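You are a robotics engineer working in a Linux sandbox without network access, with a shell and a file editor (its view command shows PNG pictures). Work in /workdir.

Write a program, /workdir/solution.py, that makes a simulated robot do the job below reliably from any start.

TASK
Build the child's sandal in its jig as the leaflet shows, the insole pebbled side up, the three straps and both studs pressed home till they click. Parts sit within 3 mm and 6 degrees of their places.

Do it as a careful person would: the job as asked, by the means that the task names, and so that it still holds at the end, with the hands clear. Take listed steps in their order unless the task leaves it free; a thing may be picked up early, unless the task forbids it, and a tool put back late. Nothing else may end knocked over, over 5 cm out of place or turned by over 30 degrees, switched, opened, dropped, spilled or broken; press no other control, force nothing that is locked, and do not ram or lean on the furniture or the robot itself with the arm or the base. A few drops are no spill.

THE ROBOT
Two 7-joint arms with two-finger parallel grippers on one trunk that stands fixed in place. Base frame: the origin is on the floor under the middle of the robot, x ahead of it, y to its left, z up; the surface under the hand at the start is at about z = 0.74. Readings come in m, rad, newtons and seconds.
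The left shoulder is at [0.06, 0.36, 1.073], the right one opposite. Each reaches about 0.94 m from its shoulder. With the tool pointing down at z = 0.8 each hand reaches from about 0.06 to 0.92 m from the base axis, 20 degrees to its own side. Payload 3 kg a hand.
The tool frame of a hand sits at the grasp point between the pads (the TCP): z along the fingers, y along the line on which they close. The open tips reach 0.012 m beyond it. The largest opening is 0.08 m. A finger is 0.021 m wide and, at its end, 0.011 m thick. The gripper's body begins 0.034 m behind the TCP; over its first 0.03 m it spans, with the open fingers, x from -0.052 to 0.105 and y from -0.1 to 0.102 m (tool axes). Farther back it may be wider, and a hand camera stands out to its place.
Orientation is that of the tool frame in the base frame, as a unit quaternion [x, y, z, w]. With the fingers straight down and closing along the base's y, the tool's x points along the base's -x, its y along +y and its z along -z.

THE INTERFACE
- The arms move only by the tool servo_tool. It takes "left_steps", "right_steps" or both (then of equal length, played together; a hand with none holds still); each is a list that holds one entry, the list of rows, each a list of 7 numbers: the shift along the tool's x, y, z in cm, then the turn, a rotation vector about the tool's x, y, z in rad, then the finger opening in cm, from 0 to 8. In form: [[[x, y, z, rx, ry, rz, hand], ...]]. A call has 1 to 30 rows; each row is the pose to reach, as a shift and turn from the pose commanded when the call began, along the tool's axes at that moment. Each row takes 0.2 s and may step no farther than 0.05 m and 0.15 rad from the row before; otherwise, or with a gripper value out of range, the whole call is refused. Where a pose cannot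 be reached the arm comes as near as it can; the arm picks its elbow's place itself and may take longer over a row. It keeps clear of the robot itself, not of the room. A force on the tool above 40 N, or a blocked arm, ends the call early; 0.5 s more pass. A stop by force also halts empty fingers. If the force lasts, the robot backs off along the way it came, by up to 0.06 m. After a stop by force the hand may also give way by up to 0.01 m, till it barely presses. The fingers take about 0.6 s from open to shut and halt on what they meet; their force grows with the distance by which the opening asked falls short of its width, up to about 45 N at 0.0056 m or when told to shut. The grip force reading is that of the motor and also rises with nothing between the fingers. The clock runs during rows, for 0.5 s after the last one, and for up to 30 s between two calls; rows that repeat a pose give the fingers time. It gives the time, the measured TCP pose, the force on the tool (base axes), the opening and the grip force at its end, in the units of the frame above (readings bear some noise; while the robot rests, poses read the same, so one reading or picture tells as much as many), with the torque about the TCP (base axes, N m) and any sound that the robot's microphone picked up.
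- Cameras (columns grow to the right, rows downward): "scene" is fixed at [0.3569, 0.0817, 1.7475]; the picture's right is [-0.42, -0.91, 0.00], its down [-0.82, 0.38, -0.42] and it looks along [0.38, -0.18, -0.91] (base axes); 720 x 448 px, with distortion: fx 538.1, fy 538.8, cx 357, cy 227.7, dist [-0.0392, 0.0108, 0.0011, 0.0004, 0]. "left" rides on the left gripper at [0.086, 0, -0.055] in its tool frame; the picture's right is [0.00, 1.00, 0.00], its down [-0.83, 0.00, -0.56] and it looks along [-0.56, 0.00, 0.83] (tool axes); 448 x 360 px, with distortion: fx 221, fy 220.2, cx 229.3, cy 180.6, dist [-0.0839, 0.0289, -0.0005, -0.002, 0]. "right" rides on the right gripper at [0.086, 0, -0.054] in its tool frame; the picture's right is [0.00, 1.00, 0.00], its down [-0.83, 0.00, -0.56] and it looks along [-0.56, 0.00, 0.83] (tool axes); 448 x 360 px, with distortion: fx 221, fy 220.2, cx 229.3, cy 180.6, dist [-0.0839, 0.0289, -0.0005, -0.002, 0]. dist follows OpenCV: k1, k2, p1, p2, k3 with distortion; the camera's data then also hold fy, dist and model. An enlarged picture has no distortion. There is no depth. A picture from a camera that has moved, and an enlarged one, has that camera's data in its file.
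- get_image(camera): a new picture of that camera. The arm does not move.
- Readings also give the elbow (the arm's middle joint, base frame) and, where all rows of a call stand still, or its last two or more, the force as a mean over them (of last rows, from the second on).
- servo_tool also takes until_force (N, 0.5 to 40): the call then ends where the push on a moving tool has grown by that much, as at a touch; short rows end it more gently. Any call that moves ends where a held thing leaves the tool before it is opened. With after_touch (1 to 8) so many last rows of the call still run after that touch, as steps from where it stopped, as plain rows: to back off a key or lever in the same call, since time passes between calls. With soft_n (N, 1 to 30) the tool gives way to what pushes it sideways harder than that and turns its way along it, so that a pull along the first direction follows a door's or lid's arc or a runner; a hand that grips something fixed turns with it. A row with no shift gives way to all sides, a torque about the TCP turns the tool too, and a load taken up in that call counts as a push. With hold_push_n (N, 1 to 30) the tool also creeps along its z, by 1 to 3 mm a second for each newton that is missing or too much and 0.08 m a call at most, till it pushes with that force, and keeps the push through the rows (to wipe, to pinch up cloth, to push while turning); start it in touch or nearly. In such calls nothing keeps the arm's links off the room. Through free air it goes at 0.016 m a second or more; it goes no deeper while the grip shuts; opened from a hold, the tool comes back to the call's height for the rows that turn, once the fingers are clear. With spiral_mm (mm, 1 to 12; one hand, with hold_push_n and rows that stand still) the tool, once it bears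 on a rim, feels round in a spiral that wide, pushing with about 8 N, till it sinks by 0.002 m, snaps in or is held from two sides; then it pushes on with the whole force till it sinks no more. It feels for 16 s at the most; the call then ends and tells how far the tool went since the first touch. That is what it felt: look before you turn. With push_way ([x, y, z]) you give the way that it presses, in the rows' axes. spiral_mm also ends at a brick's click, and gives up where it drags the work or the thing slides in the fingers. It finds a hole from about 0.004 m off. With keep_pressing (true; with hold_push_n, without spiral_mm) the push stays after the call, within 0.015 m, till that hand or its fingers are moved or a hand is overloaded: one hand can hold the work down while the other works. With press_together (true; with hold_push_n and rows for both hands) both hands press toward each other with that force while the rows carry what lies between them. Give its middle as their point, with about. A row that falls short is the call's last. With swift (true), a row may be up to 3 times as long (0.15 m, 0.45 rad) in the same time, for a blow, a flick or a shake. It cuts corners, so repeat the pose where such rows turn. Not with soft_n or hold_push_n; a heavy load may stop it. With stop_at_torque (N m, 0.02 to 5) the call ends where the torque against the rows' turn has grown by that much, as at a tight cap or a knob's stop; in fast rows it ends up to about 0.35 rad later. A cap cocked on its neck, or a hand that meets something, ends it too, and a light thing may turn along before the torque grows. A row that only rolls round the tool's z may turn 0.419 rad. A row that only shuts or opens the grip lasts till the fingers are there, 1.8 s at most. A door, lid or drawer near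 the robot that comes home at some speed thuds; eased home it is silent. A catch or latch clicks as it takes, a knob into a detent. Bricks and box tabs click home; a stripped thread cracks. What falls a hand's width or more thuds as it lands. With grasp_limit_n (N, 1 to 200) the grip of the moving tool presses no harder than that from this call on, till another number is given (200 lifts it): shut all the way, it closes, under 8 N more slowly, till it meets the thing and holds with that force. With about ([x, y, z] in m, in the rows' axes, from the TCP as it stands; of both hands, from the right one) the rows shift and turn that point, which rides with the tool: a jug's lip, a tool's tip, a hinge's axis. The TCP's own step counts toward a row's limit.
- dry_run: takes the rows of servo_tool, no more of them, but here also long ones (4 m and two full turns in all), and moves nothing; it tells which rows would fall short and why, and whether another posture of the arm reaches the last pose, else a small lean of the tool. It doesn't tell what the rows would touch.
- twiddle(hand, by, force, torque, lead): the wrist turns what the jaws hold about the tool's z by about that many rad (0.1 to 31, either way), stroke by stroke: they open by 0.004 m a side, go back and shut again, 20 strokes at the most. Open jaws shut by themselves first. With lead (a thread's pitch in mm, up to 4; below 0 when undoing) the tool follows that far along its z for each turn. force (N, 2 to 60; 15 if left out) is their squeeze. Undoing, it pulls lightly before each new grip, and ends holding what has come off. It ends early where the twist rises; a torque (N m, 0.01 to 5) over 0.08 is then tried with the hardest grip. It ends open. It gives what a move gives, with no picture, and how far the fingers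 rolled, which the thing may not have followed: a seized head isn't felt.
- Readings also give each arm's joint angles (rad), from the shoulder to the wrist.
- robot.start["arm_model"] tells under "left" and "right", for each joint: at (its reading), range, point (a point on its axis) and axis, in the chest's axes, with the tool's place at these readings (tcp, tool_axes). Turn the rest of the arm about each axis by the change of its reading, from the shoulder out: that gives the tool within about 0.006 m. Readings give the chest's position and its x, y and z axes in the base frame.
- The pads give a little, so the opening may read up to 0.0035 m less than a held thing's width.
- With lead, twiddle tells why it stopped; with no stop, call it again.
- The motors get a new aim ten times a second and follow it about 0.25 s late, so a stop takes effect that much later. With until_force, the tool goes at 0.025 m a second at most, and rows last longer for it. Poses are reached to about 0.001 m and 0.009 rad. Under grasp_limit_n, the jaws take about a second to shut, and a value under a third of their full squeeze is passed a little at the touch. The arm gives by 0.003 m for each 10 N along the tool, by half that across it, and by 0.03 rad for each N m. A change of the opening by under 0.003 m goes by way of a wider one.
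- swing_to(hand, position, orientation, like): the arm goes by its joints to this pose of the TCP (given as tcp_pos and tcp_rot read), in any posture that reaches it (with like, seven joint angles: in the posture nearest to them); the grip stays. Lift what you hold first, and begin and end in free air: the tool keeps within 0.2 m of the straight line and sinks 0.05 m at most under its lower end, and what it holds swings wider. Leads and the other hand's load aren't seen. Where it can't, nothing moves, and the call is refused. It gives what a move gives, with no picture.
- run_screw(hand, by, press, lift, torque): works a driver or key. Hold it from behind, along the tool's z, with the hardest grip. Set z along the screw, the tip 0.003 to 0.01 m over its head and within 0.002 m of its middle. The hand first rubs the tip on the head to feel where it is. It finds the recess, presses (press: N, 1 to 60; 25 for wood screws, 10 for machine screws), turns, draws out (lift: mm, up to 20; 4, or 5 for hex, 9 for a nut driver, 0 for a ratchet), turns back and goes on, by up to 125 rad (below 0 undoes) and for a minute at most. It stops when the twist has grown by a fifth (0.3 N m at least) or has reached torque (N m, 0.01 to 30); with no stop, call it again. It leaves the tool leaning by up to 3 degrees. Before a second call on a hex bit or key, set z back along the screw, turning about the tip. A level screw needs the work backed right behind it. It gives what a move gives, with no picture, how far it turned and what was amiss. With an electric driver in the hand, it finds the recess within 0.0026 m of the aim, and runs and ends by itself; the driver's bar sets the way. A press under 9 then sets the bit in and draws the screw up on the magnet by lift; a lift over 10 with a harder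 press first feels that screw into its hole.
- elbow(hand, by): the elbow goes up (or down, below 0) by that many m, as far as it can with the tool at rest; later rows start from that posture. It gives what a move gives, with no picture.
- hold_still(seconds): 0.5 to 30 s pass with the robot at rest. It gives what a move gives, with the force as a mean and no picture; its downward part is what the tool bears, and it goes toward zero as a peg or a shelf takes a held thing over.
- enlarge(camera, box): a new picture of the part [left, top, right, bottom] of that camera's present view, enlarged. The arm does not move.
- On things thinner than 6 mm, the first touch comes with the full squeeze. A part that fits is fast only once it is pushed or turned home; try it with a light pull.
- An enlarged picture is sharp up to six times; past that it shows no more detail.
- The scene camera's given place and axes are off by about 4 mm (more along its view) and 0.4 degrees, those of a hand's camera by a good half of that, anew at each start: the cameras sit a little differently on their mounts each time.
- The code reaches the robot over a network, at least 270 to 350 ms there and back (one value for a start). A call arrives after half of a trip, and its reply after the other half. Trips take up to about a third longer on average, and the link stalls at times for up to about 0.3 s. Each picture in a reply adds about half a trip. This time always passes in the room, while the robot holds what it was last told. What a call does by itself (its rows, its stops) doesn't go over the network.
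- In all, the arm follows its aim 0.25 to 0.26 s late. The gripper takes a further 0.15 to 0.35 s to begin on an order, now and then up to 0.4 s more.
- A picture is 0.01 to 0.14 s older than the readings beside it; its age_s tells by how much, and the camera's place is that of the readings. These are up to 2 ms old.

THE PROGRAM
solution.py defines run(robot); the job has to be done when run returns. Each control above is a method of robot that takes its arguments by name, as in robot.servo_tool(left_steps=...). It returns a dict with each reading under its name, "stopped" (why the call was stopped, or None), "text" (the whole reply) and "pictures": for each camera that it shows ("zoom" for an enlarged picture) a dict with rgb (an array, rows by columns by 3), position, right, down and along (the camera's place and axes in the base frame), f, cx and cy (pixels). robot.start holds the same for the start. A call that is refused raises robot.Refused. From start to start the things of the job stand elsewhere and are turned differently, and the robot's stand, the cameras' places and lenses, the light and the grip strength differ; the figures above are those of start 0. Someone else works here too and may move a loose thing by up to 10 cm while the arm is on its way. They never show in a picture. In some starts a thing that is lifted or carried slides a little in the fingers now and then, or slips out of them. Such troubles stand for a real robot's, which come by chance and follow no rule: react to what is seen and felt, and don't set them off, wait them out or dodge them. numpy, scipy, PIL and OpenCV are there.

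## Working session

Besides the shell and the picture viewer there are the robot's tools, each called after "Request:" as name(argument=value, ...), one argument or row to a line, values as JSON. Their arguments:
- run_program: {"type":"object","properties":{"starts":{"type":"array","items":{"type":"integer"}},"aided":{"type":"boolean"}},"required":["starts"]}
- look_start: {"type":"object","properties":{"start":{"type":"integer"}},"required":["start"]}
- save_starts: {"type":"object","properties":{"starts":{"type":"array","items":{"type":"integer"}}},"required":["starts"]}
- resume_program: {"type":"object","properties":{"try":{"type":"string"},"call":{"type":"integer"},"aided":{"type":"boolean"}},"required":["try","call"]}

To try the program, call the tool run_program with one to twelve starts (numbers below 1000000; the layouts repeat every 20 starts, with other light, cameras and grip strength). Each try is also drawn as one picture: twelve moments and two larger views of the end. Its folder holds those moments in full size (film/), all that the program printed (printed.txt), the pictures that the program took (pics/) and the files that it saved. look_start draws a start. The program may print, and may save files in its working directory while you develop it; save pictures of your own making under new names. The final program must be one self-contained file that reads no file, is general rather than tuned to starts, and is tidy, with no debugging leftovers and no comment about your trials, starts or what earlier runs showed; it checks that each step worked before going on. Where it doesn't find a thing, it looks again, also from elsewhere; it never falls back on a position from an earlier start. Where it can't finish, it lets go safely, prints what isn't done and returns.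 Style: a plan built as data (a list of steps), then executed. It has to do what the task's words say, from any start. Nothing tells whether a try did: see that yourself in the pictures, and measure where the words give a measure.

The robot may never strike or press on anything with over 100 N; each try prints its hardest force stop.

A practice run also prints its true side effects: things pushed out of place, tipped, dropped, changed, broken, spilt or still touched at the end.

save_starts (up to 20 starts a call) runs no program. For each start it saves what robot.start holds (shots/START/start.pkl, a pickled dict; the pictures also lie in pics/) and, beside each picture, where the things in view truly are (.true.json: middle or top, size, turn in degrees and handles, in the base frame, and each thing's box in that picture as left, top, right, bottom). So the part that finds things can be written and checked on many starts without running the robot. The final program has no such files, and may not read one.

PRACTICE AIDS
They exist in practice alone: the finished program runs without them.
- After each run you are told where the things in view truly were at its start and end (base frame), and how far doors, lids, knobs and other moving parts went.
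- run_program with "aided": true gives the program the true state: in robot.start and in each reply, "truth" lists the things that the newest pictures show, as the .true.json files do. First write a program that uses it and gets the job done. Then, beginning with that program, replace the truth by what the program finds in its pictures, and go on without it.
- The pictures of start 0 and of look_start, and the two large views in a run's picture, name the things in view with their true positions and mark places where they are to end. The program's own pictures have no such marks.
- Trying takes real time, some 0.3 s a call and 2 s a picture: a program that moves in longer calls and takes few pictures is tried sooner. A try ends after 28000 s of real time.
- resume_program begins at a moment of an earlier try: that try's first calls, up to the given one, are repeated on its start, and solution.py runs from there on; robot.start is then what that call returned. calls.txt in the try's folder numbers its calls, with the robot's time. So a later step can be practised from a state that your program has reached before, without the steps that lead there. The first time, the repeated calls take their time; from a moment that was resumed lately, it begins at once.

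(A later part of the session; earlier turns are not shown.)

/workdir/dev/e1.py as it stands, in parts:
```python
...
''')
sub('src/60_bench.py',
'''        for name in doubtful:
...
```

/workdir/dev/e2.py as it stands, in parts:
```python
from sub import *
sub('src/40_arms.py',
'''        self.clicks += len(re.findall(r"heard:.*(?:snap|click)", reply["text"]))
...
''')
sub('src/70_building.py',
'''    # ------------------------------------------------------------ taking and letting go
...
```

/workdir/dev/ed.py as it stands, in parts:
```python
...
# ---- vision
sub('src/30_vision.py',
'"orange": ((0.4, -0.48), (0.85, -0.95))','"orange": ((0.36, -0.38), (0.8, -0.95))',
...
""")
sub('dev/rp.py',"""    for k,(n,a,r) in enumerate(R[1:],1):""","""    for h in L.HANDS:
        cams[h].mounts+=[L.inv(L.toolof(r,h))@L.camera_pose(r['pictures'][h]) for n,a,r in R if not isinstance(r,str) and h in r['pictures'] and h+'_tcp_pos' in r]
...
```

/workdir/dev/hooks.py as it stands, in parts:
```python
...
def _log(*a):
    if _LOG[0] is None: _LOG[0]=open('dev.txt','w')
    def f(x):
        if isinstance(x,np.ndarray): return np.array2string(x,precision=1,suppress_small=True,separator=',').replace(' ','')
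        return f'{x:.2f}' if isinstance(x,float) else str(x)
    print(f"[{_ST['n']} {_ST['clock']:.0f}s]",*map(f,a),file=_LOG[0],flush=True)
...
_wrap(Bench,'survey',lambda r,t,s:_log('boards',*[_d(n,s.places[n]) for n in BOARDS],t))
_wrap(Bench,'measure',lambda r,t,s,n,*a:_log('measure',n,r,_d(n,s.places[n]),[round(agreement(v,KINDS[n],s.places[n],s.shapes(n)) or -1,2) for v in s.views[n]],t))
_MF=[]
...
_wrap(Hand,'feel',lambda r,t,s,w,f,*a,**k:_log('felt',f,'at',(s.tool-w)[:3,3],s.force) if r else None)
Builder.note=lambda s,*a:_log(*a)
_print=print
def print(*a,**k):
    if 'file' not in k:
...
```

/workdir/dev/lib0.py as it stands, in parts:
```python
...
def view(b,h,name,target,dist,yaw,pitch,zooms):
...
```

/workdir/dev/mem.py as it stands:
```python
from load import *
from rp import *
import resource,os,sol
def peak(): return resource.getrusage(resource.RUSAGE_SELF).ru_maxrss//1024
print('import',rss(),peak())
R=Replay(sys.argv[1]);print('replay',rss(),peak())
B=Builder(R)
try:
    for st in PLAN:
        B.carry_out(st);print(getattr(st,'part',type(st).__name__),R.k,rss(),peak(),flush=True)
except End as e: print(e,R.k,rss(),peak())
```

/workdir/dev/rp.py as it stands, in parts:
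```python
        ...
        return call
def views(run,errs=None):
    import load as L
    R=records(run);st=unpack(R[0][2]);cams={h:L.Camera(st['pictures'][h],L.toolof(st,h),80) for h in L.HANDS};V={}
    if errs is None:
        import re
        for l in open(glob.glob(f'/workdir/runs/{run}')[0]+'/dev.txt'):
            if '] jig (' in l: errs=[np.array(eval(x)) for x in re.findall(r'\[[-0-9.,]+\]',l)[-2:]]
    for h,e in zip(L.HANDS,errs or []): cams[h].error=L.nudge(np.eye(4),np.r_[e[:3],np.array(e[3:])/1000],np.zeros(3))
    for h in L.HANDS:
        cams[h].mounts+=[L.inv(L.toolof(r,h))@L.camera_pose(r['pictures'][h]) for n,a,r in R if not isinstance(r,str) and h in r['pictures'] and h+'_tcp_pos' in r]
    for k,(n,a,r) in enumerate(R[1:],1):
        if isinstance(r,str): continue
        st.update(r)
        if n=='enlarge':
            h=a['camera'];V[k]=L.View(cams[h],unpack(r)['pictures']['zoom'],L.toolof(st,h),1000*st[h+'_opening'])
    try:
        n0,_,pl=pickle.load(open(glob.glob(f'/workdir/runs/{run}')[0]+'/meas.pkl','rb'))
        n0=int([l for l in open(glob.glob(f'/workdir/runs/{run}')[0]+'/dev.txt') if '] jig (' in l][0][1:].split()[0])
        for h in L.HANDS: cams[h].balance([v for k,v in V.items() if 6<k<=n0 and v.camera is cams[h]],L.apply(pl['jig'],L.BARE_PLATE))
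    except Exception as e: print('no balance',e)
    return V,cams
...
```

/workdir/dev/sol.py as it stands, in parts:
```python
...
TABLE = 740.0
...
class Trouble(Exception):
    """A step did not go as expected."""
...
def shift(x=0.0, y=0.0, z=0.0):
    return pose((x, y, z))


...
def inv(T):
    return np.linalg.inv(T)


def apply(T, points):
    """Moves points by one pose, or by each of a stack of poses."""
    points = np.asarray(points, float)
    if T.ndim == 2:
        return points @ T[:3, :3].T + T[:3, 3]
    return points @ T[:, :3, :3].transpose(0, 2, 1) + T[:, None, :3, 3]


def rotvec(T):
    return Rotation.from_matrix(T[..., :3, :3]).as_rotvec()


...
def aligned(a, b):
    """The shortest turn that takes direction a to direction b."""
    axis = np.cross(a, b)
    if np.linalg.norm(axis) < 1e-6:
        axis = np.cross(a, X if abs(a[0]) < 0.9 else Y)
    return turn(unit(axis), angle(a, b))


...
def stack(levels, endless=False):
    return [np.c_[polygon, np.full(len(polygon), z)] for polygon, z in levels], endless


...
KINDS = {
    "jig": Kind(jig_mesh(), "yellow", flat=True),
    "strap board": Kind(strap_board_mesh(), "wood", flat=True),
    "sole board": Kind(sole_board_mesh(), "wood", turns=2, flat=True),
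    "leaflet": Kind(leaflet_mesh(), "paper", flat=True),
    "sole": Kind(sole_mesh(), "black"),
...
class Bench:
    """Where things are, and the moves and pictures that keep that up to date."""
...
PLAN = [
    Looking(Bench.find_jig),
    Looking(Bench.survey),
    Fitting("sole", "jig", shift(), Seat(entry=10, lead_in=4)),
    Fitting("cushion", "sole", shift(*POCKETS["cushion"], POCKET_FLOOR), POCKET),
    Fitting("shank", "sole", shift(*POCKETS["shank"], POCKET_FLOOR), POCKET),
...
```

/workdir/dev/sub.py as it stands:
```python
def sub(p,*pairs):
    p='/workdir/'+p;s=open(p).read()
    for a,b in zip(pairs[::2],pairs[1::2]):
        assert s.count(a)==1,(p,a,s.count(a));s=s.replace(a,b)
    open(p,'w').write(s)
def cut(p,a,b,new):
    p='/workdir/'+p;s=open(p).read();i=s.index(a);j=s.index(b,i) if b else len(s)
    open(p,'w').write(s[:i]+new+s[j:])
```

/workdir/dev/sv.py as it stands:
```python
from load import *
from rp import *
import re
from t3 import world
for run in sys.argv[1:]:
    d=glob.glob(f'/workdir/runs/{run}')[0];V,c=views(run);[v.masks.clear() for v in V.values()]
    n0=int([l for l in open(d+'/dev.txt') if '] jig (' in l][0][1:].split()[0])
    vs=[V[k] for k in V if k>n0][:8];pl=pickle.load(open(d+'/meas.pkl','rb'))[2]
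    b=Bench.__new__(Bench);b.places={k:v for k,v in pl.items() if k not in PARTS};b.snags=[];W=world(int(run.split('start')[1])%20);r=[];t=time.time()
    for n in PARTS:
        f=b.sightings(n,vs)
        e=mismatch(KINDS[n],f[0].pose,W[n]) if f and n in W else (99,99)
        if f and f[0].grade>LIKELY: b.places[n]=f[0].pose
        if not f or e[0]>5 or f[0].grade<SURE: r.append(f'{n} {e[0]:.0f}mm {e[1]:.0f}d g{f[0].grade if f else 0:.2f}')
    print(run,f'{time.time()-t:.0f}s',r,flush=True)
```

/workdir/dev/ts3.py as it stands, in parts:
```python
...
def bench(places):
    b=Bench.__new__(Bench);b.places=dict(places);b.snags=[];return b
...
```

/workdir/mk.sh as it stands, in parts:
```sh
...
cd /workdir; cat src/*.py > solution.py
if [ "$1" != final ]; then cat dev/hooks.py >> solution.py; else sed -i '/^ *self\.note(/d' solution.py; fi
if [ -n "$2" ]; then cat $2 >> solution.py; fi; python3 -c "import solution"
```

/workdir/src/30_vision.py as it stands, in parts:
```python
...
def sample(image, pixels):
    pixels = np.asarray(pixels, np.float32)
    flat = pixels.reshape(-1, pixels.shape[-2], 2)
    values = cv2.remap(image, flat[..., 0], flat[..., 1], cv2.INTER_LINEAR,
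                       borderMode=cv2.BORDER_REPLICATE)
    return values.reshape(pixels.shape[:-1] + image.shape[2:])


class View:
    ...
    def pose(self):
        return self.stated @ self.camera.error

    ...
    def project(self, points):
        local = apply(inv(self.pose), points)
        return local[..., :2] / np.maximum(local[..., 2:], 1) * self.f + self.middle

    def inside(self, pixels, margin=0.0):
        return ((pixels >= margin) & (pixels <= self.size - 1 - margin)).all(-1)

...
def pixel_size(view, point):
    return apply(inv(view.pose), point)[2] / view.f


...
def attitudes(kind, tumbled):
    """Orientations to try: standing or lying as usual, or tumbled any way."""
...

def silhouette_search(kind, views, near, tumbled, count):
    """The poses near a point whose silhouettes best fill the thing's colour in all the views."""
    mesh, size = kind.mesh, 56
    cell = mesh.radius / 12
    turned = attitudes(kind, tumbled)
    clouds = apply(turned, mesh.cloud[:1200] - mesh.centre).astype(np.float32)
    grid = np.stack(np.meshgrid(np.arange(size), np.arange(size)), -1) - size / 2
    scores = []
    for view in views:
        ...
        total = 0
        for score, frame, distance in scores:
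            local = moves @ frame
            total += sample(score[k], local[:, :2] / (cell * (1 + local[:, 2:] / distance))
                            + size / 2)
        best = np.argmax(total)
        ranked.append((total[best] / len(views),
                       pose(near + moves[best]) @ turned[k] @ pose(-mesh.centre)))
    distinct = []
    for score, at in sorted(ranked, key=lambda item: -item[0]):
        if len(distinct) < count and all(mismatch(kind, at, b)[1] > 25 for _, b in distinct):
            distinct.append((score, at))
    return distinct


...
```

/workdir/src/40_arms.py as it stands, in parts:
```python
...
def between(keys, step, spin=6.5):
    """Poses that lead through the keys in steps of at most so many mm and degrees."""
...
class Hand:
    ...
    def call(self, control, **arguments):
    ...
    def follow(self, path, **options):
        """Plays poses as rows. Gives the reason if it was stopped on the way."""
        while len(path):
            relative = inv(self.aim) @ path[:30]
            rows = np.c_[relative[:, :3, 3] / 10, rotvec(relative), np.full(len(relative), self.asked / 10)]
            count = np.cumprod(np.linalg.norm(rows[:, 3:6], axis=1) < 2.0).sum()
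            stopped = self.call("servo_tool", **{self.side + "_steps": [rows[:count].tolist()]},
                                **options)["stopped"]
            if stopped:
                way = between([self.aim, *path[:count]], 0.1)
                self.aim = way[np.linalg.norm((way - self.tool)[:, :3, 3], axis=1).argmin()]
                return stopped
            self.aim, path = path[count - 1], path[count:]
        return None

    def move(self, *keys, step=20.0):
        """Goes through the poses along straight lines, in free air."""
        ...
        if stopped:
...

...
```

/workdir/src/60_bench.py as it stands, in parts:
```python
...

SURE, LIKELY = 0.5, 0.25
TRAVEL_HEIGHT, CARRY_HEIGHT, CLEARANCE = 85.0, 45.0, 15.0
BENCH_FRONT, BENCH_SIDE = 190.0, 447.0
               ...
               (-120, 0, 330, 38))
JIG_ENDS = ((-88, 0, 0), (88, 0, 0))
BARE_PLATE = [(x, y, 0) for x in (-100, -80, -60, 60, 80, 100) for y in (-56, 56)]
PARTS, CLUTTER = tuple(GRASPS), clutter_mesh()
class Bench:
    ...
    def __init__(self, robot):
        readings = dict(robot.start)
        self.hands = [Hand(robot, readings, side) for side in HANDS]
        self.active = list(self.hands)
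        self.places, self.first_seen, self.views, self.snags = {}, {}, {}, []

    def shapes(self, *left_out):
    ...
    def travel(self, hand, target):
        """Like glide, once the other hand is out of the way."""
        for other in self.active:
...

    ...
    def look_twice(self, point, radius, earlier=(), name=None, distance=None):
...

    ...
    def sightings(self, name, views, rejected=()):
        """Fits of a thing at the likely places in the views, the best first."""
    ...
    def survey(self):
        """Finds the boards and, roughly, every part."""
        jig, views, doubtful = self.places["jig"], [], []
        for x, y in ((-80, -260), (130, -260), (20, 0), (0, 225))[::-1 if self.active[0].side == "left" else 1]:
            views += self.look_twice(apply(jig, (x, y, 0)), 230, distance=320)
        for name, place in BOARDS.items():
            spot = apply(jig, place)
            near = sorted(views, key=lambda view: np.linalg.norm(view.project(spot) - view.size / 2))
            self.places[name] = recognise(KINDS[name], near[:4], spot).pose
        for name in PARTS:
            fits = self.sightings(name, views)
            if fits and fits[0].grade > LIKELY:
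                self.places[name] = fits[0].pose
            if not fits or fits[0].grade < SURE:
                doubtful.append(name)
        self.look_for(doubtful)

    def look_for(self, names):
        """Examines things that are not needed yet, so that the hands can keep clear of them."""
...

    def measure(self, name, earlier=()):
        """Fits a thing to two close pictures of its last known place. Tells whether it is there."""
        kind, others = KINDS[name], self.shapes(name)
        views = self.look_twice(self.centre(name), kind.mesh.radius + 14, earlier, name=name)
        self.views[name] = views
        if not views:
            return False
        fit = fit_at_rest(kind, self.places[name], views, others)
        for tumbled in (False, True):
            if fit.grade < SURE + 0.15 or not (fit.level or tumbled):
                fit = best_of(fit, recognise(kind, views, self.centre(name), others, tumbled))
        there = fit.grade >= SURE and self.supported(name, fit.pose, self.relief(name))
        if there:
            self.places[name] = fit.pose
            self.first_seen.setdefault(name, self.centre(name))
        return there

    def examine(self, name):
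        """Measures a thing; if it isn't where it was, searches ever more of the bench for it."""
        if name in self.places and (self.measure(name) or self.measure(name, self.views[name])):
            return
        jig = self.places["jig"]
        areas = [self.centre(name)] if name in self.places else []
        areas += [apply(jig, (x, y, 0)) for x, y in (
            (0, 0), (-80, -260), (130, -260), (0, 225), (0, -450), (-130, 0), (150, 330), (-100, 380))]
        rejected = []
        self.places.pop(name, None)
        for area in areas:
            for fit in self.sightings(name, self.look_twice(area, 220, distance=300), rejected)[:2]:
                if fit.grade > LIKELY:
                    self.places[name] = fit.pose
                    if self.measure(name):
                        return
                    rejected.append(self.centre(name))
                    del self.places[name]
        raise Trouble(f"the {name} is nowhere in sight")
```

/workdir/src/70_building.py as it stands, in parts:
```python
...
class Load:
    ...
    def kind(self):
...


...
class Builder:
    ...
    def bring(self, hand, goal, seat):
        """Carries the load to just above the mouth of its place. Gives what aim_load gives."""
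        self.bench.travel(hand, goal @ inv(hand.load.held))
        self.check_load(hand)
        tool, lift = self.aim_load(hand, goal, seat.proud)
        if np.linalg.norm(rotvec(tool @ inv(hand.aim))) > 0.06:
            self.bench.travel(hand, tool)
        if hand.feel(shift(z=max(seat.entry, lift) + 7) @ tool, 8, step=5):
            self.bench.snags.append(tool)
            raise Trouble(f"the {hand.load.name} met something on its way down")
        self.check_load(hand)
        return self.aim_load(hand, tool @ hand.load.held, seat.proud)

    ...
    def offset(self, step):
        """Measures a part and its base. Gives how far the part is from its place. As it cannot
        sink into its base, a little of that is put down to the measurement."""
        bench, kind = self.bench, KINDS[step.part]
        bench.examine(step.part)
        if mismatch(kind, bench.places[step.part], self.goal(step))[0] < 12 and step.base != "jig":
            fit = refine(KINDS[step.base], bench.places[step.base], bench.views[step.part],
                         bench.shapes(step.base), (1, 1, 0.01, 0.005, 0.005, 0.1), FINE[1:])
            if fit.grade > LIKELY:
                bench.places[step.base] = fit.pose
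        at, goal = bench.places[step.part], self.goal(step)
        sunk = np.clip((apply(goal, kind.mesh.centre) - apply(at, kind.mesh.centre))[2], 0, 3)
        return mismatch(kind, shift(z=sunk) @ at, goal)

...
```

View /workdir/pics/m.png

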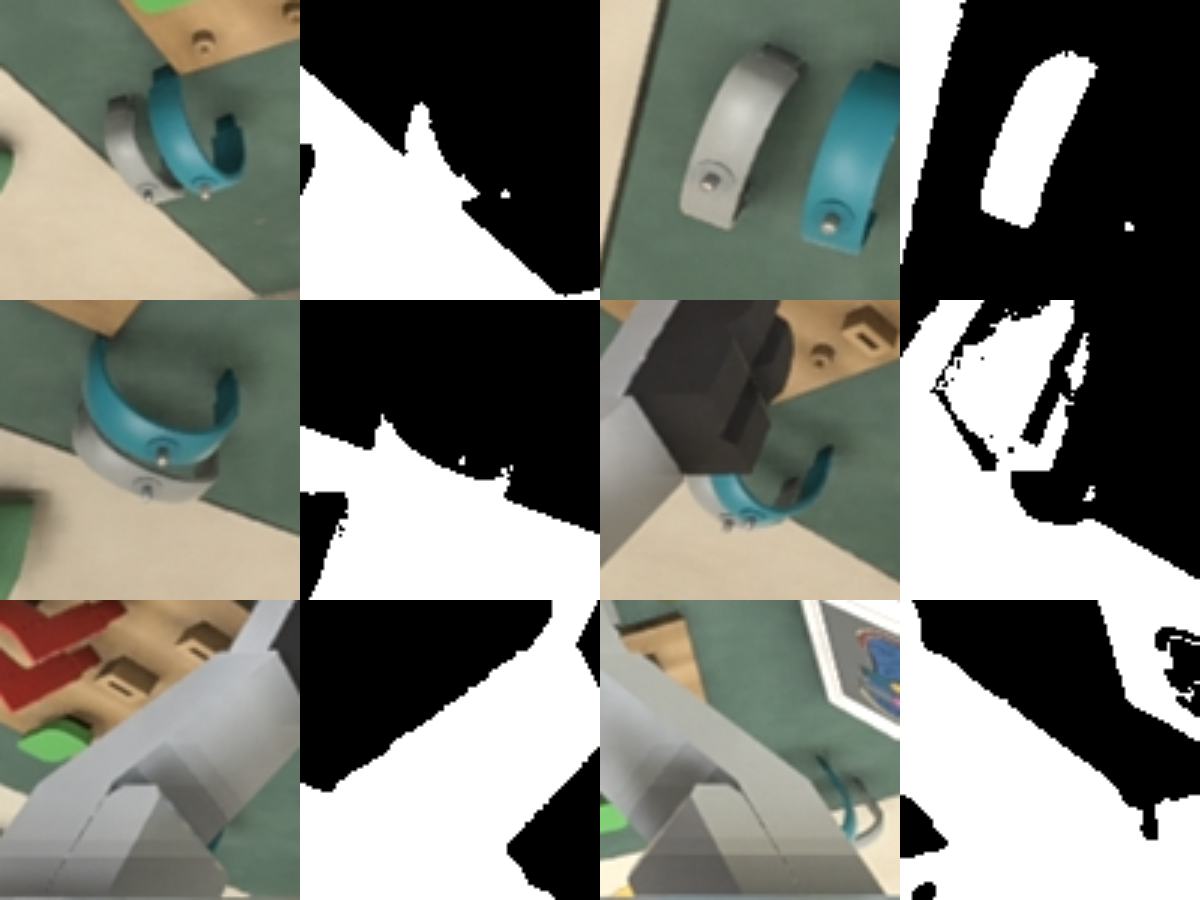

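```bash
cd /workdir/dev; cat > e3.py <<'EOF'
from sub import *
cut('src/30_vision.py','def silhouette_search(','    distinct = []','''def silhouette_scores(kind, view, near, turned):
    """How well a thing's silhouette in each attitude fills its colour in a view. Gives the scores
    on a grid that faces the camera, and a function that takes offsets from `near` to its cells."""
    mesh, size = kind.mesh, 56
    cell, distance = mesh.radius / 12, np.linalg.norm(near - view.eye)
    frame = aligned(Z, near - view.eye)[:3, :3].astype(np.float32)

    def cells(offsets):
        local = offsets.astype(np.float32) @ frame
        return local[..., :2] / (cell * (1 + local[..., 2:] / distance)) + size // 2

    grid = np.stack(np.meshgrid(np.arange(size), np.arange(size)), -1) - size // 2
    pixels = view.project(near + cell * grid @ frame[:, :2].T)
    blur = max(0.3, 0.4 * cell / abs(pixel_size(view, near)))
    mask = sample(cv2.GaussianBlur(view.mask(kind.colour), (0, 0), blur), pixels)
    known = sample(view.mask("open"), pixels) * view.inside(pixels)
    filled = np.rint(cells(apply(turned, mesh.cloud[:1200] - mesh.centre))).astype(int)
    stamps = np.zeros((len(turned), size, size), np.uint8)
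    stamps[np.arange(len(turned))[:, None], filled[..., 1], filled[..., 0]] = 1
    rings = cv2.dilate(stamps.reshape(-1, size), np.ones((5, 5), np.uint8))
    rings = rings.reshape(stamps.shape) - stamps
    inner, outer = (k / k.sum((1, 2), np.float32, keepdims=True) for k in (stamps, rings))
    spectrum = fft.rfft2(fft.ifftshift(mask * known + 0.3 * (1 - known)).astype(np.float32))
    return fft.irfft2(np.conj(fft.rfft2(inner - outer)) * spectrum), cells


def silhouette_search(kind, views, near, tumbled, count):
    """The poses near a point whose silhouettes best fill the thing's colour in all the views."""
    mesh, turned = kind.mesh, attitudes(kind, tumbled)
    if len(turned) > 150:
        peaks = [sum(silhouette_scores(kind, view, near, some)[0].max((1, 2)) for view in views)
                 for some in np.array_split(turned, len(turned) // 150)]
        turned = turned[np.argsort(-np.concatenate(peaks))[:150]]
    scored = [silhouette_scores(kind, view, near, turned) for view in views]
    across, ranked = mesh.radius / 12 * np.arange(-13, 14), []
    for k, attitude in enumerate(turned):
        lowest = apply(attitude, mesh.points - mesh.centre)[:, 2].min()
        heights = TABLE + np.array([0] if kind.flat else [0, 8, 17, 26, 34]) - lowest - near[2]
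        moves = np.stack(np.meshgrid(across, across, heights), -1).reshape(-1, 3)
        total = sum(sample(scores[k], cells(moves)) for scores, cells in scored) / len(views)
        ranked.append((total.max(), pose(near + moves[total.argmax()]) @ attitude @ pose(-mesh.centre)))
''')
sub('src/40_arms.py',
'''            stopped = self.call("servo_tool", **{self.side + "_steps": [rows[:count].tolist()]},
                                **options)["stopped"]
            if stopped:
                way = between([self.aim, *path[:count]], 0.1)
                self.aim = way[np.linalg.norm((way - self.tool)[:, :3, 3], axis=1).argmin()]
                return stopped
''','''            steps = {self.side + "_steps": [rows[:count].tolist()]}
            reply = self.call("servo_tool", **steps, **options)
            stopped, short = reply["stopped"], np.linalg.norm((path[count - 1] - self.tool)[:3, 3])
            if not stopped and short > 2 and "out of reach" in reply["text"]:
                stopped = "out of reach"
            if stopped:
                way = between([self.aim, *path[:count]], 0.1)
                nearest = way[np.linalg.norm((way - self.tool)[:, :3, 3], axis=1).argmin()]
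                self.aim = nearest if "on the row's line" in stopped else self.tool
                return stopped
''')
sub('src/60_bench.py',
'''        self.places, self.first_seen, self.views, self.snags = {}, {}, {}, []
''','''        self.places, self.first_seen, self.latest_views, self.snags = {}, {}, [], []
''',
'''        self.views[name] = views
''','''        self.latest_views = views
''',
'''        jig, views, doubtful = self.places["jig"], [], []
''','''        jig, views, doubtful = self.places["jig"], [], {}
''',
'''        for name in PARTS:
            fits = self.sightings(name, views)
            if fits and fits[0].grade > LIKELY:
                self.places[name] = fits[0].pose
            if not fits or fits[0].grade < SURE:
                doubtful.append(name)
        self.look_for(doubtful)
''','''        for name in sorted(PARTS, key=lambda name: KINDS[name].colour == "grey"):
            fits = self.sightings(name, views)
            if fits and fits[0].grade > LIKELY:
                self.places[name] = fits[0].pose
            if not fits or fits[0].grade < SURE:
                doubtful[name] = fits[:4]
        self.look_for([name for name, fits in doubtful.items() if not self.confirm(name, fits, [])])
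''')
cut('src/60_bench.py','    def examine(self, name):',None,'''    def confirm(self, name, fits, rejected):
        """Measures a thing at each of the fits in turn, till it is found at one. Adds the places
        where it is not to the rejected ones."""
        for fit in fits:
            centre = apply(fit.pose, KINDS[name].mesh.centre)
            if fit.grade > FAINT and all(np.linalg.norm(centre - place) > 10 for place in rejected):
                self.places[name] = fit.pose
                if self.measure(name):
                    return True
                rejected.append(centre)
        self.places.pop(name, None)
        return False

    def examine(self, name):
        """Measures a thing; if it isn't where it was, searches ever more of the bench for it."""
        if name in self.places and (self.measure(name) or self.measure(name, self.latest_views)):
            return
        areas = [self.centre(name)] if name in self.places else []
        areas += list(apply(self.places["jig"], SEARCH_AREAS))
        rejected = []
        self.places.pop(name, None)
        for area in areas:
            views = self.look_twice(area, 220, distance=300)
            if self.confirm(name, self.sightings(name, views, rejected)[:2], rejected):
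                return
        raise Trouble(f"the {name} is nowhere in sight")
''')
sub('src/60_bench.py',
'''SURE, LIKELY = 0.5, 0.25
''','''SURE, LIKELY, FAINT = 0.5, 0.25, 0.18
''',
'''JIG_ENDS =''','''SURVEY_AREAS = ((-80, -260, 0), (130, -260, 0), (20, 0, 0), (0, 225, 0))
SEARCH_AREAS = ((0, 0, 0), (-80, -260, 0), (130, -260, 0), (0, 225, 0), (0, -450, 0), (-130, 0, 0),
                (200, -380, 0), (150, 330, 0), (-100, 380, 0))
JIG_ENDS =''',
'''        for x, y in ((-80, -260), (130, -260), (20, 0), (0, 225))[::-1 if self.active[0].side == "left" else 1]:
            views += self.look_twice(apply(jig, (x, y, 0)), 230, distance=320)
''','''        for area in apply(jig, SURVEY_AREAS)[::-1 if self.active[0].side == "left" else 1]:
            views += self.look_twice(area, 230, distance=320)
''')
sub('src/70_building.py','bench.views[step.part]','bench.latest_views',
'''        if np.linalg.norm(rotvec(tool @ inv(hand.aim))) > 0.06:
            self.bench.travel(hand, tool)
''','''        correction = np.linalg.norm(rotvec(tool @ inv(hand.aim)))
        if correction > 0.25:
            self.bench.travel(hand, tool)
        elif correction > 0.06:
            hand.move(shift(z=(hand.aim - tool)[2, 3]) @ tool)
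''')
sub('dev/hooks.py','s.views[n]','s.latest_views')
sub('dev/sv.py','''    for n in PARTS:''','''    for n in sorted(PARTS,key=lambda n:KINDS[n].colour=='grey'):''')
EOF
PYTHONPATH=. python3 e3.py; export OMP_NUM_THREADS=1 OPENBLAS_NUM_THREADS=1; (timeout 500 python3 mem.py 028_start46 > /tmp/a.txt 2>&1 &); timeout 550 python3 sv.py 028_start50 028_start41 028_start42 028_start43 028_start44 028_start45 028_start47 028_start48 028_start49 028_start51 028_start60 2>&1 | grep -v "no balance"; cat /tmp/a.txt
```

```text
Traceback (most recent call last):
  File "/workdir/dev/sv.py", line 7, in <module>
    n0=int([l for l in open(d+'/dev.txt') if '] jig (' in l][0][1:].split()[0])
           ~~~~~~~~~~~~~~~~~~~~~~~~~~~~~~~~~~~~~~~~~~~~~~~~~^^^
IndexError: list index out of range
```

```bash
cd /workdir/dev; cat /tmp/a.txt; cat > e4.py <<'EOF'
from sub import *
sub('dev/hooks.py','''Builder.note=lambda s,*a:_log(*a)
''','''Builder.note=lambda s,*a:_log(*a)
PLAN[0].method,PLAN[1].method=Bench.find_jig,Bench.survey
''')
sub('dev/rp.py','''    for h,e in zip(L.HANDS,errs or []):''','''    sts=glob.glob(glob.glob(f'/workdir/runs/{run}')[0]+'/state*.pkl')
    if sts:
        for h,e in zip(L.HANDS,pickle.load(open(sts[0],'rb'))['errors']): cams[h].error=e
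        errs=[]
    for h,e in zip(L.HANDS,errs or []):''',
'''        n0=int([l for l in open(glob.glob(f'/workdir/runs/{run}')[0]+'/dev.txt') if '] jig (' in l][0][1:].split()[0])
''','''        n0=calib_end(run,V)
''','''def views(run''','''def calib_end(run,V):
    n=int([l for l in open(glob.glob(f'/workdir/runs/{run}')[0]+'/dev.txt') if '] sight sole' in l][0][1:].split()[0])
    return [k for k in V if k<=n][-9]
def views(run''')
sub('dev/sv.py','''int([l for l in open(d+'/dev.txt') if '] jig (' in l][0][1:].split()[0])''','calib_end(run,V)')
EOF
PYTHONPATH=. python3 e4.py; export OMP_NUM_THREADS=1 OPENBLAS_NUM_THREADS=1; python3 -c "import load"; (timeout 500 python3 mem.py 028_start46 > /tmp/a.txt 2>&1 &); sleep 3; timeout 550 python3 sv.py 028_start50 028_start41 028_start42 028_start43 028_start44 028_start45 028_start47 028_start48 028_start49 028_start51 028_start60 2>&1 ; cat /tmp/a.txt
```

```text
import 84 84
replay 122 122
Looking 36 216 257
028_start50 55s ['toe strap 422mm 104d g0.29']
028_start41 23s []
028_start42 11s []
028_start43 19s []
028_start44 12s []
028_start45 20s ['yellow stud 308mm 0d g0.00']
028_start47 15s []
028_start48 18s []
028_start49 21s ['cushion 5mm 7d g0.67']
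028_start51 13s []
028_start60 19s []
import 84 84
replay 122 122
Looking 36 217 257
Looking 52 209 257
sole 89 211 257
cushion 120 211 257
shank 149 211 257
ring 179 228 264
core 210 228 276
Check 222 228 276
insole 258 228 276
toe strap 296 228 276
instep strap 334 228 276
heel strap 370 228 276
pink stud 403 228 278
yellow stud 437 228 292
Check 445 228 292
```

```bash
cd /workdir; grep -E "yellow" runs/028_start45/dev.txt | head -8 | cut -c1-200; grep -E "core|PRINT" runs/028_start45/dev.txt | cut -c1-200; awk '/picked core/{f=1} f{print} /DONE core/{exit}' runs/028_start45/dev.txt | grep -E "mouth|push|felt|hold|load" | cut -c1-160| head -40;  cd dev; export OMP_NUM_THREADS=1 OPENBLAS_NUM_THREADS=1; sed -i 's/r.append(f.{n} {e\[0\]:.0f}mm {e\[1\]:.0f}d g{f\[0\].grade if f else 0:.2f}.)/r.append((n,[(round(mismatch(KINDS[n],x.pose,W[n])[0]),round(float(x.grade),2)) for x in f[:5]]))/' sv.py; python3 sv.py 028_start50
```

```text
[53 93s] sight yellow stud [('(1028.2,216.0,754.5) y-1.0 t0.0', 0.0), ('(1001.4,328.4,763.5) y-1.0 t0.0', 0.0), ('(1016.6,220.2,760.4) y8.5 t45.0', 0.0)] 4.40
[57 125s] sight yellow stud [('(782.2,32.2,746.6) y-26.4 t0.0', 0.77)] 0.55
[61 133s] measure yellow stud True (782.4,33.2,746.8) y-22.2 t0.0 [0.87, 0.81] 1.06
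[243 457s] measure yellow stud True (782.4,33.3,746.8) y-18.6 t0.0 [0.73, 0.84] 1.01
[436 802s] measure yellow stud True (782.4,33.4,747.1) y-18.5 t0.0 [0.72, 0.83] 1.05
[436 802s] plan yellow stud left final w22 tilt 5/5 1.25
[443 818s] picked yellow stud 21.40
[467 853s] measure yellow stud True (628.7,117.7,829.9) y-167.5 t0.0 [0.81, 0.75] 1.20
[53 93s] sight core [('(500.0,-134.7,759.1) y-4.8 t0.0', 0.72)] 0.54
[185 352s] measure core True (500.4,-134.5,759.0) y34.0 t0.0 [0.8, 0.82] 1.04
[185 352s] plan core left final w17 tilt 0/0 0.61
[192 366s] picked core 15.50
[213 395s] measure core True (545.6,115.5,762.8) y-21.2 t4.2 [0.76, 0.72] 1.87
[213 395s] offset core [0.6,4.2] [0.,-0.6,-0.9] base (545.5,116.1,763.7) y0.3 t0.0
[217 403s] PRESS core
[217 403s] PRINT core: no finger can get at the core; looking again.
[247 465s] measure core True (545.8,116.0,763.1) y-22.6 t0.0 [0.67, 0.88] 1.57
[247 465s] offset core [0.6,0.] [0.6,-0.2,-0.6] base (545.2,116.2,763.7) y0.3 t0.0
[247 465s] DONE core
[255 478s] check core [0.9637499346651806, 0.7569080709176152] (np.float64(0.5619775693343576), np.float64(0.005470616449567045))
[475 867s] PRINT The sandal is built.
[197 372s] hold 0.81 0.92 5.32
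[197 372s] load shift [-0.3,-0.3,-1.4] rot [4.2,-3.3,0.2] open 15.50
[201 377s] hold 0.90 0.90 1.15
[201 377s] load shift [0.,-0.,0.] rot [0.,-0.,-0.] open 15.50
[202 379s] mouth 9.80 9.68 [0.,0.] [-1.,-1.] [0.5,0.2,-0.3] [30.,-40.,30.]
[203 381s] mouth 7.98 7.38 [0.,0.] [-0.5,0.1] [0.2,0.9,1.1] [-30.,0.,-10.]
[204 382s] felt 3 at [-0.6,-0.2,0.2] [0.4,-0.3,-1.3]
028_start50 34s [('toe strap', [(422, 0.29), (18, 0.2), (127, 0.11)])]
```

```bash
cd /workdir; awk 'length>100 {print FILENAME":"FNR": "$0}' src/*.py | sed 's#src/##'
```

```text
30_vision.py:124:             close["black"], close["steel"] = close["grey"] & (light < 0), close["grey"] & (light > -0.9)
30_vision.py:125:             self.masks = {name: (mask, mask | close.get(name, False)) for name, mask in found.items()}
30_vision.py:268:     pockets = [apply(base, (*POCKETS["shank"], BED)) for mesh, base in others if mesh is KINDS["sole"].mesh]
30_vision.py:269:     if kind.colour == "steel" and any(np.linalg.norm(apply(at, kind.mesh.centre) - p) < 9 for p in pockets):
30_vision.py:329:         ranked.append((total.max(), pose(near + moves[total.argmax()]) @ attitude @ pose(-mesh.centre)))
30_vision.py:386:         labels = ndimage.label(ndimage.binary_opening((coloured > 0.5) & (np.abs(inset(beneath)) > 7)))[0]
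40_arms.py:33:             moved[:, :3, :3] = moved[:, :3, :3] @ Rotation.from_rotvec(by[:, None] * axis).as_matrix()
40_arms.py:70:         chest = pose(1000 * np.array(readings["chest position"]), np.array(readings["chest axes"]).T)
40_arms.py:114:             rows = np.c_[relative[:, :3, 3] / 10, rotvec(relative), np.full(len(relative), self.asked / 10)]
40_arms.py:139:             stopped = self.call("swing_to", hand=self.side, position=(target[:3, 3] / 1000).tolist(),
40_arms.py:166:             middle = np.clip(camera.f * local[:2] / local[2] + camera.middle, half, camera.size - half)
50_planning.py:77:             cells = np.clip(world[..., :2] - self.CORNER + 0.5, 0, np.subtract(self.SIZE, 1)).astype(int)
50_planning.py:113:         tool = pose(point) @ frame @ DOWN @ turn(Y, lean) @ turn(X, skew) @ pose(np.negative(anchor))
50_planning.py:119:     return pinches((0, 0, INSERT / 2), frames, width, {5.5: 0, 3.3: 1, 0.6: 3}, HALF_ROUND, **options)
50_planning.py:124:     return pinches((0, rim - 4, INSERT / 2), [turn(X, -90)], INSERT, {4: 0, 1: 2}, leans, cost=2, awkward=30)
50_planning.py:133:     legs = [pinches((0, HALF_SPAN[name], z), EITHER_WAY, 3.6, {5: 0, 0: 1}, range(70, 300, 10), cost=3)
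50_planning.py:207:         cost = np.where(tilt < (62 if gap >= 0 else 72), (tilt / 25) ** 2 + [g.cost / 2 for g in grasps], np.inf)
50_planning.py:217:             self.lift[live] = np.maximum(0.4 - relief.headroom(self.tools[live], fingers, margin), 0)
50_planning.py:224:         cost += np.where(self.lift <= proud + 0.01, self.lift / 8 + np.maximum(self.lift - 11, 0), np.inf)
50_planning.py:273:     """Whether two hands can come up to these grasps of one thing, and back off, without touching."""
50_planning.py:288:                       for height in (110, 170) for yaw in (-25, 0, 25) for roll in range(0, 360, 20)])
50_planning.py:296:             (near, strain), (back, more) = (hand.arm.solve(tools[live] @ by) for by in (np.eye(4), STANDOFF))
50_planning.py:297:             cost[live] += np.where(np.abs(near - back).max(1) < 0.7, (strain + more + tilt[live] / 45) / 2, np.inf)
50_planning.py:311:             pairs.append((pick.cost[giver].flat[a] + put.cost[taker].flat[b], hands[giver], grasp, onward))
50_planning.py:312:     clear = (pair for pair in sorted(pairs, key=lambda pair: pair[0]) if hands_apart(pair[2], pair[3].grasp))
50_planning.py:333:         stops = [Access(hands, relief, grasps, rest @ twins, PICK_GAP, DROP) for rest in resting_poses()]
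50_planning.py:336:         arrive, leave = (np.array([getattr(stop, cost) for stop in stops]).reshape(-1, put.best.size)
50_planning.py:359:     for by in np.unique(np.minimum((0, 35, 55, 70) if kind.mesh.radius < 35 else (0, 45 * (tilt < 55)), tilt)):
60_bench.py:41:         """The poses, lifted as far as it takes for the hand and its load to pass over everything."""
60_bench.py:130:                 and relief.headroom(at[None], np.vstack([points, KINDS[name].mesh.cloud]), 3)[0] < 4)
60_bench.py:143:             showing = [v for v in views if v.inside(v.project(spot), 10) and v.unhidden(spot[None], ())[0]]
60_bench.py:182:         self.places["leaflet"] = best_of(*(fit_at_rest(KINDS["leaflet"], at, views) for at in starts)).pose
60_bench.py:186:                 if self.vantage(self.centre("jig") + (x, y, 0), distance, views[-4:], [hand], pitches=[pitch]):
60_bench.py:203:             near = sorted(views, key=lambda view: np.linalg.norm(view.project(spot) - view.size / 2))
70_building.py:126:         turned = refine(kind, fit.pose, [view], (), TURNED, COARSE[1:] if fit.grade < SURE else FINE)
70_building.py:141:         views = [each.look(apply(at, kind.mesh.centre), kind.mesh.radius + 14) for each in self.bench.hands]
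70_building.py:142:         fit = refine(kind, at, views, [(view.fingers, view.tool) for view in views], (5, 5, 5, 8, 8, 8))
70_building.py:165:             rest = rests[Access([taker], bench.relief(), [grasp], rests, PICK_GAP, DROP).cost.argmin()]
70_building.py:237:                     bench.places[load.name], hand.load = shift(z=-height) @ hand.tool @ load.held, None
70_building.py:295:             self.note("mouth", height, reached, aside[:2], (hand.tool - tool)[:2, 3], hand.force, hand.torque)
70_building.py:301:                 aside, height = aside + 0.6 * GIVE_ACROSS * hand.force * (1, 1, 0), max(height - 2.2, lift)
70_building.py:312:             down = min(2.5, hand.tool[2, 3] - bottom + 0.5, 0.5 + GIVE_ALONG * (limit - hand.force[2]))
70_building.py:313:             hand.move(pose(0.6 * GIVE_ACROSS * hand.force * (1, 1, 0) - down * Z) @ hand.aim, step=0.8)
70_building.py:349:             hand.move(shift(z=-1) @ hand.aim, pose(astray * (1.2, 1.2, 0) - 1.5 * Z) @ hand.aim, step=0.8)
70_building.py:365:         grid = np.stack(np.meshgrid(np.arange(room - 190, 121, 10), np.arange(-440, 441, 10), [0]), -1)
70_building.py:394:                               self.goal(step), step.seat.proud, lambda: self.resting_poses(name), middle)
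70_building.py:434:         self.bench.places[step.part] = nudge(goal, np.r_[aside, spin], apply(goal, kind.mesh.centre))
70_building.py:452:                 if distance < step.seat.entry + 1.5 and turned < 30 and (presses < 2 or covered or clicked):
70_building.py:486:         actions = {Looking: lambda step: step.method(self.bench), Fitting: self.fit, Check: self.check}
80_plan.py:24:     Check(("sole", "insole", "toe strap", "instep strap", "heel strap", "pink stud", "yellow stud")),
```

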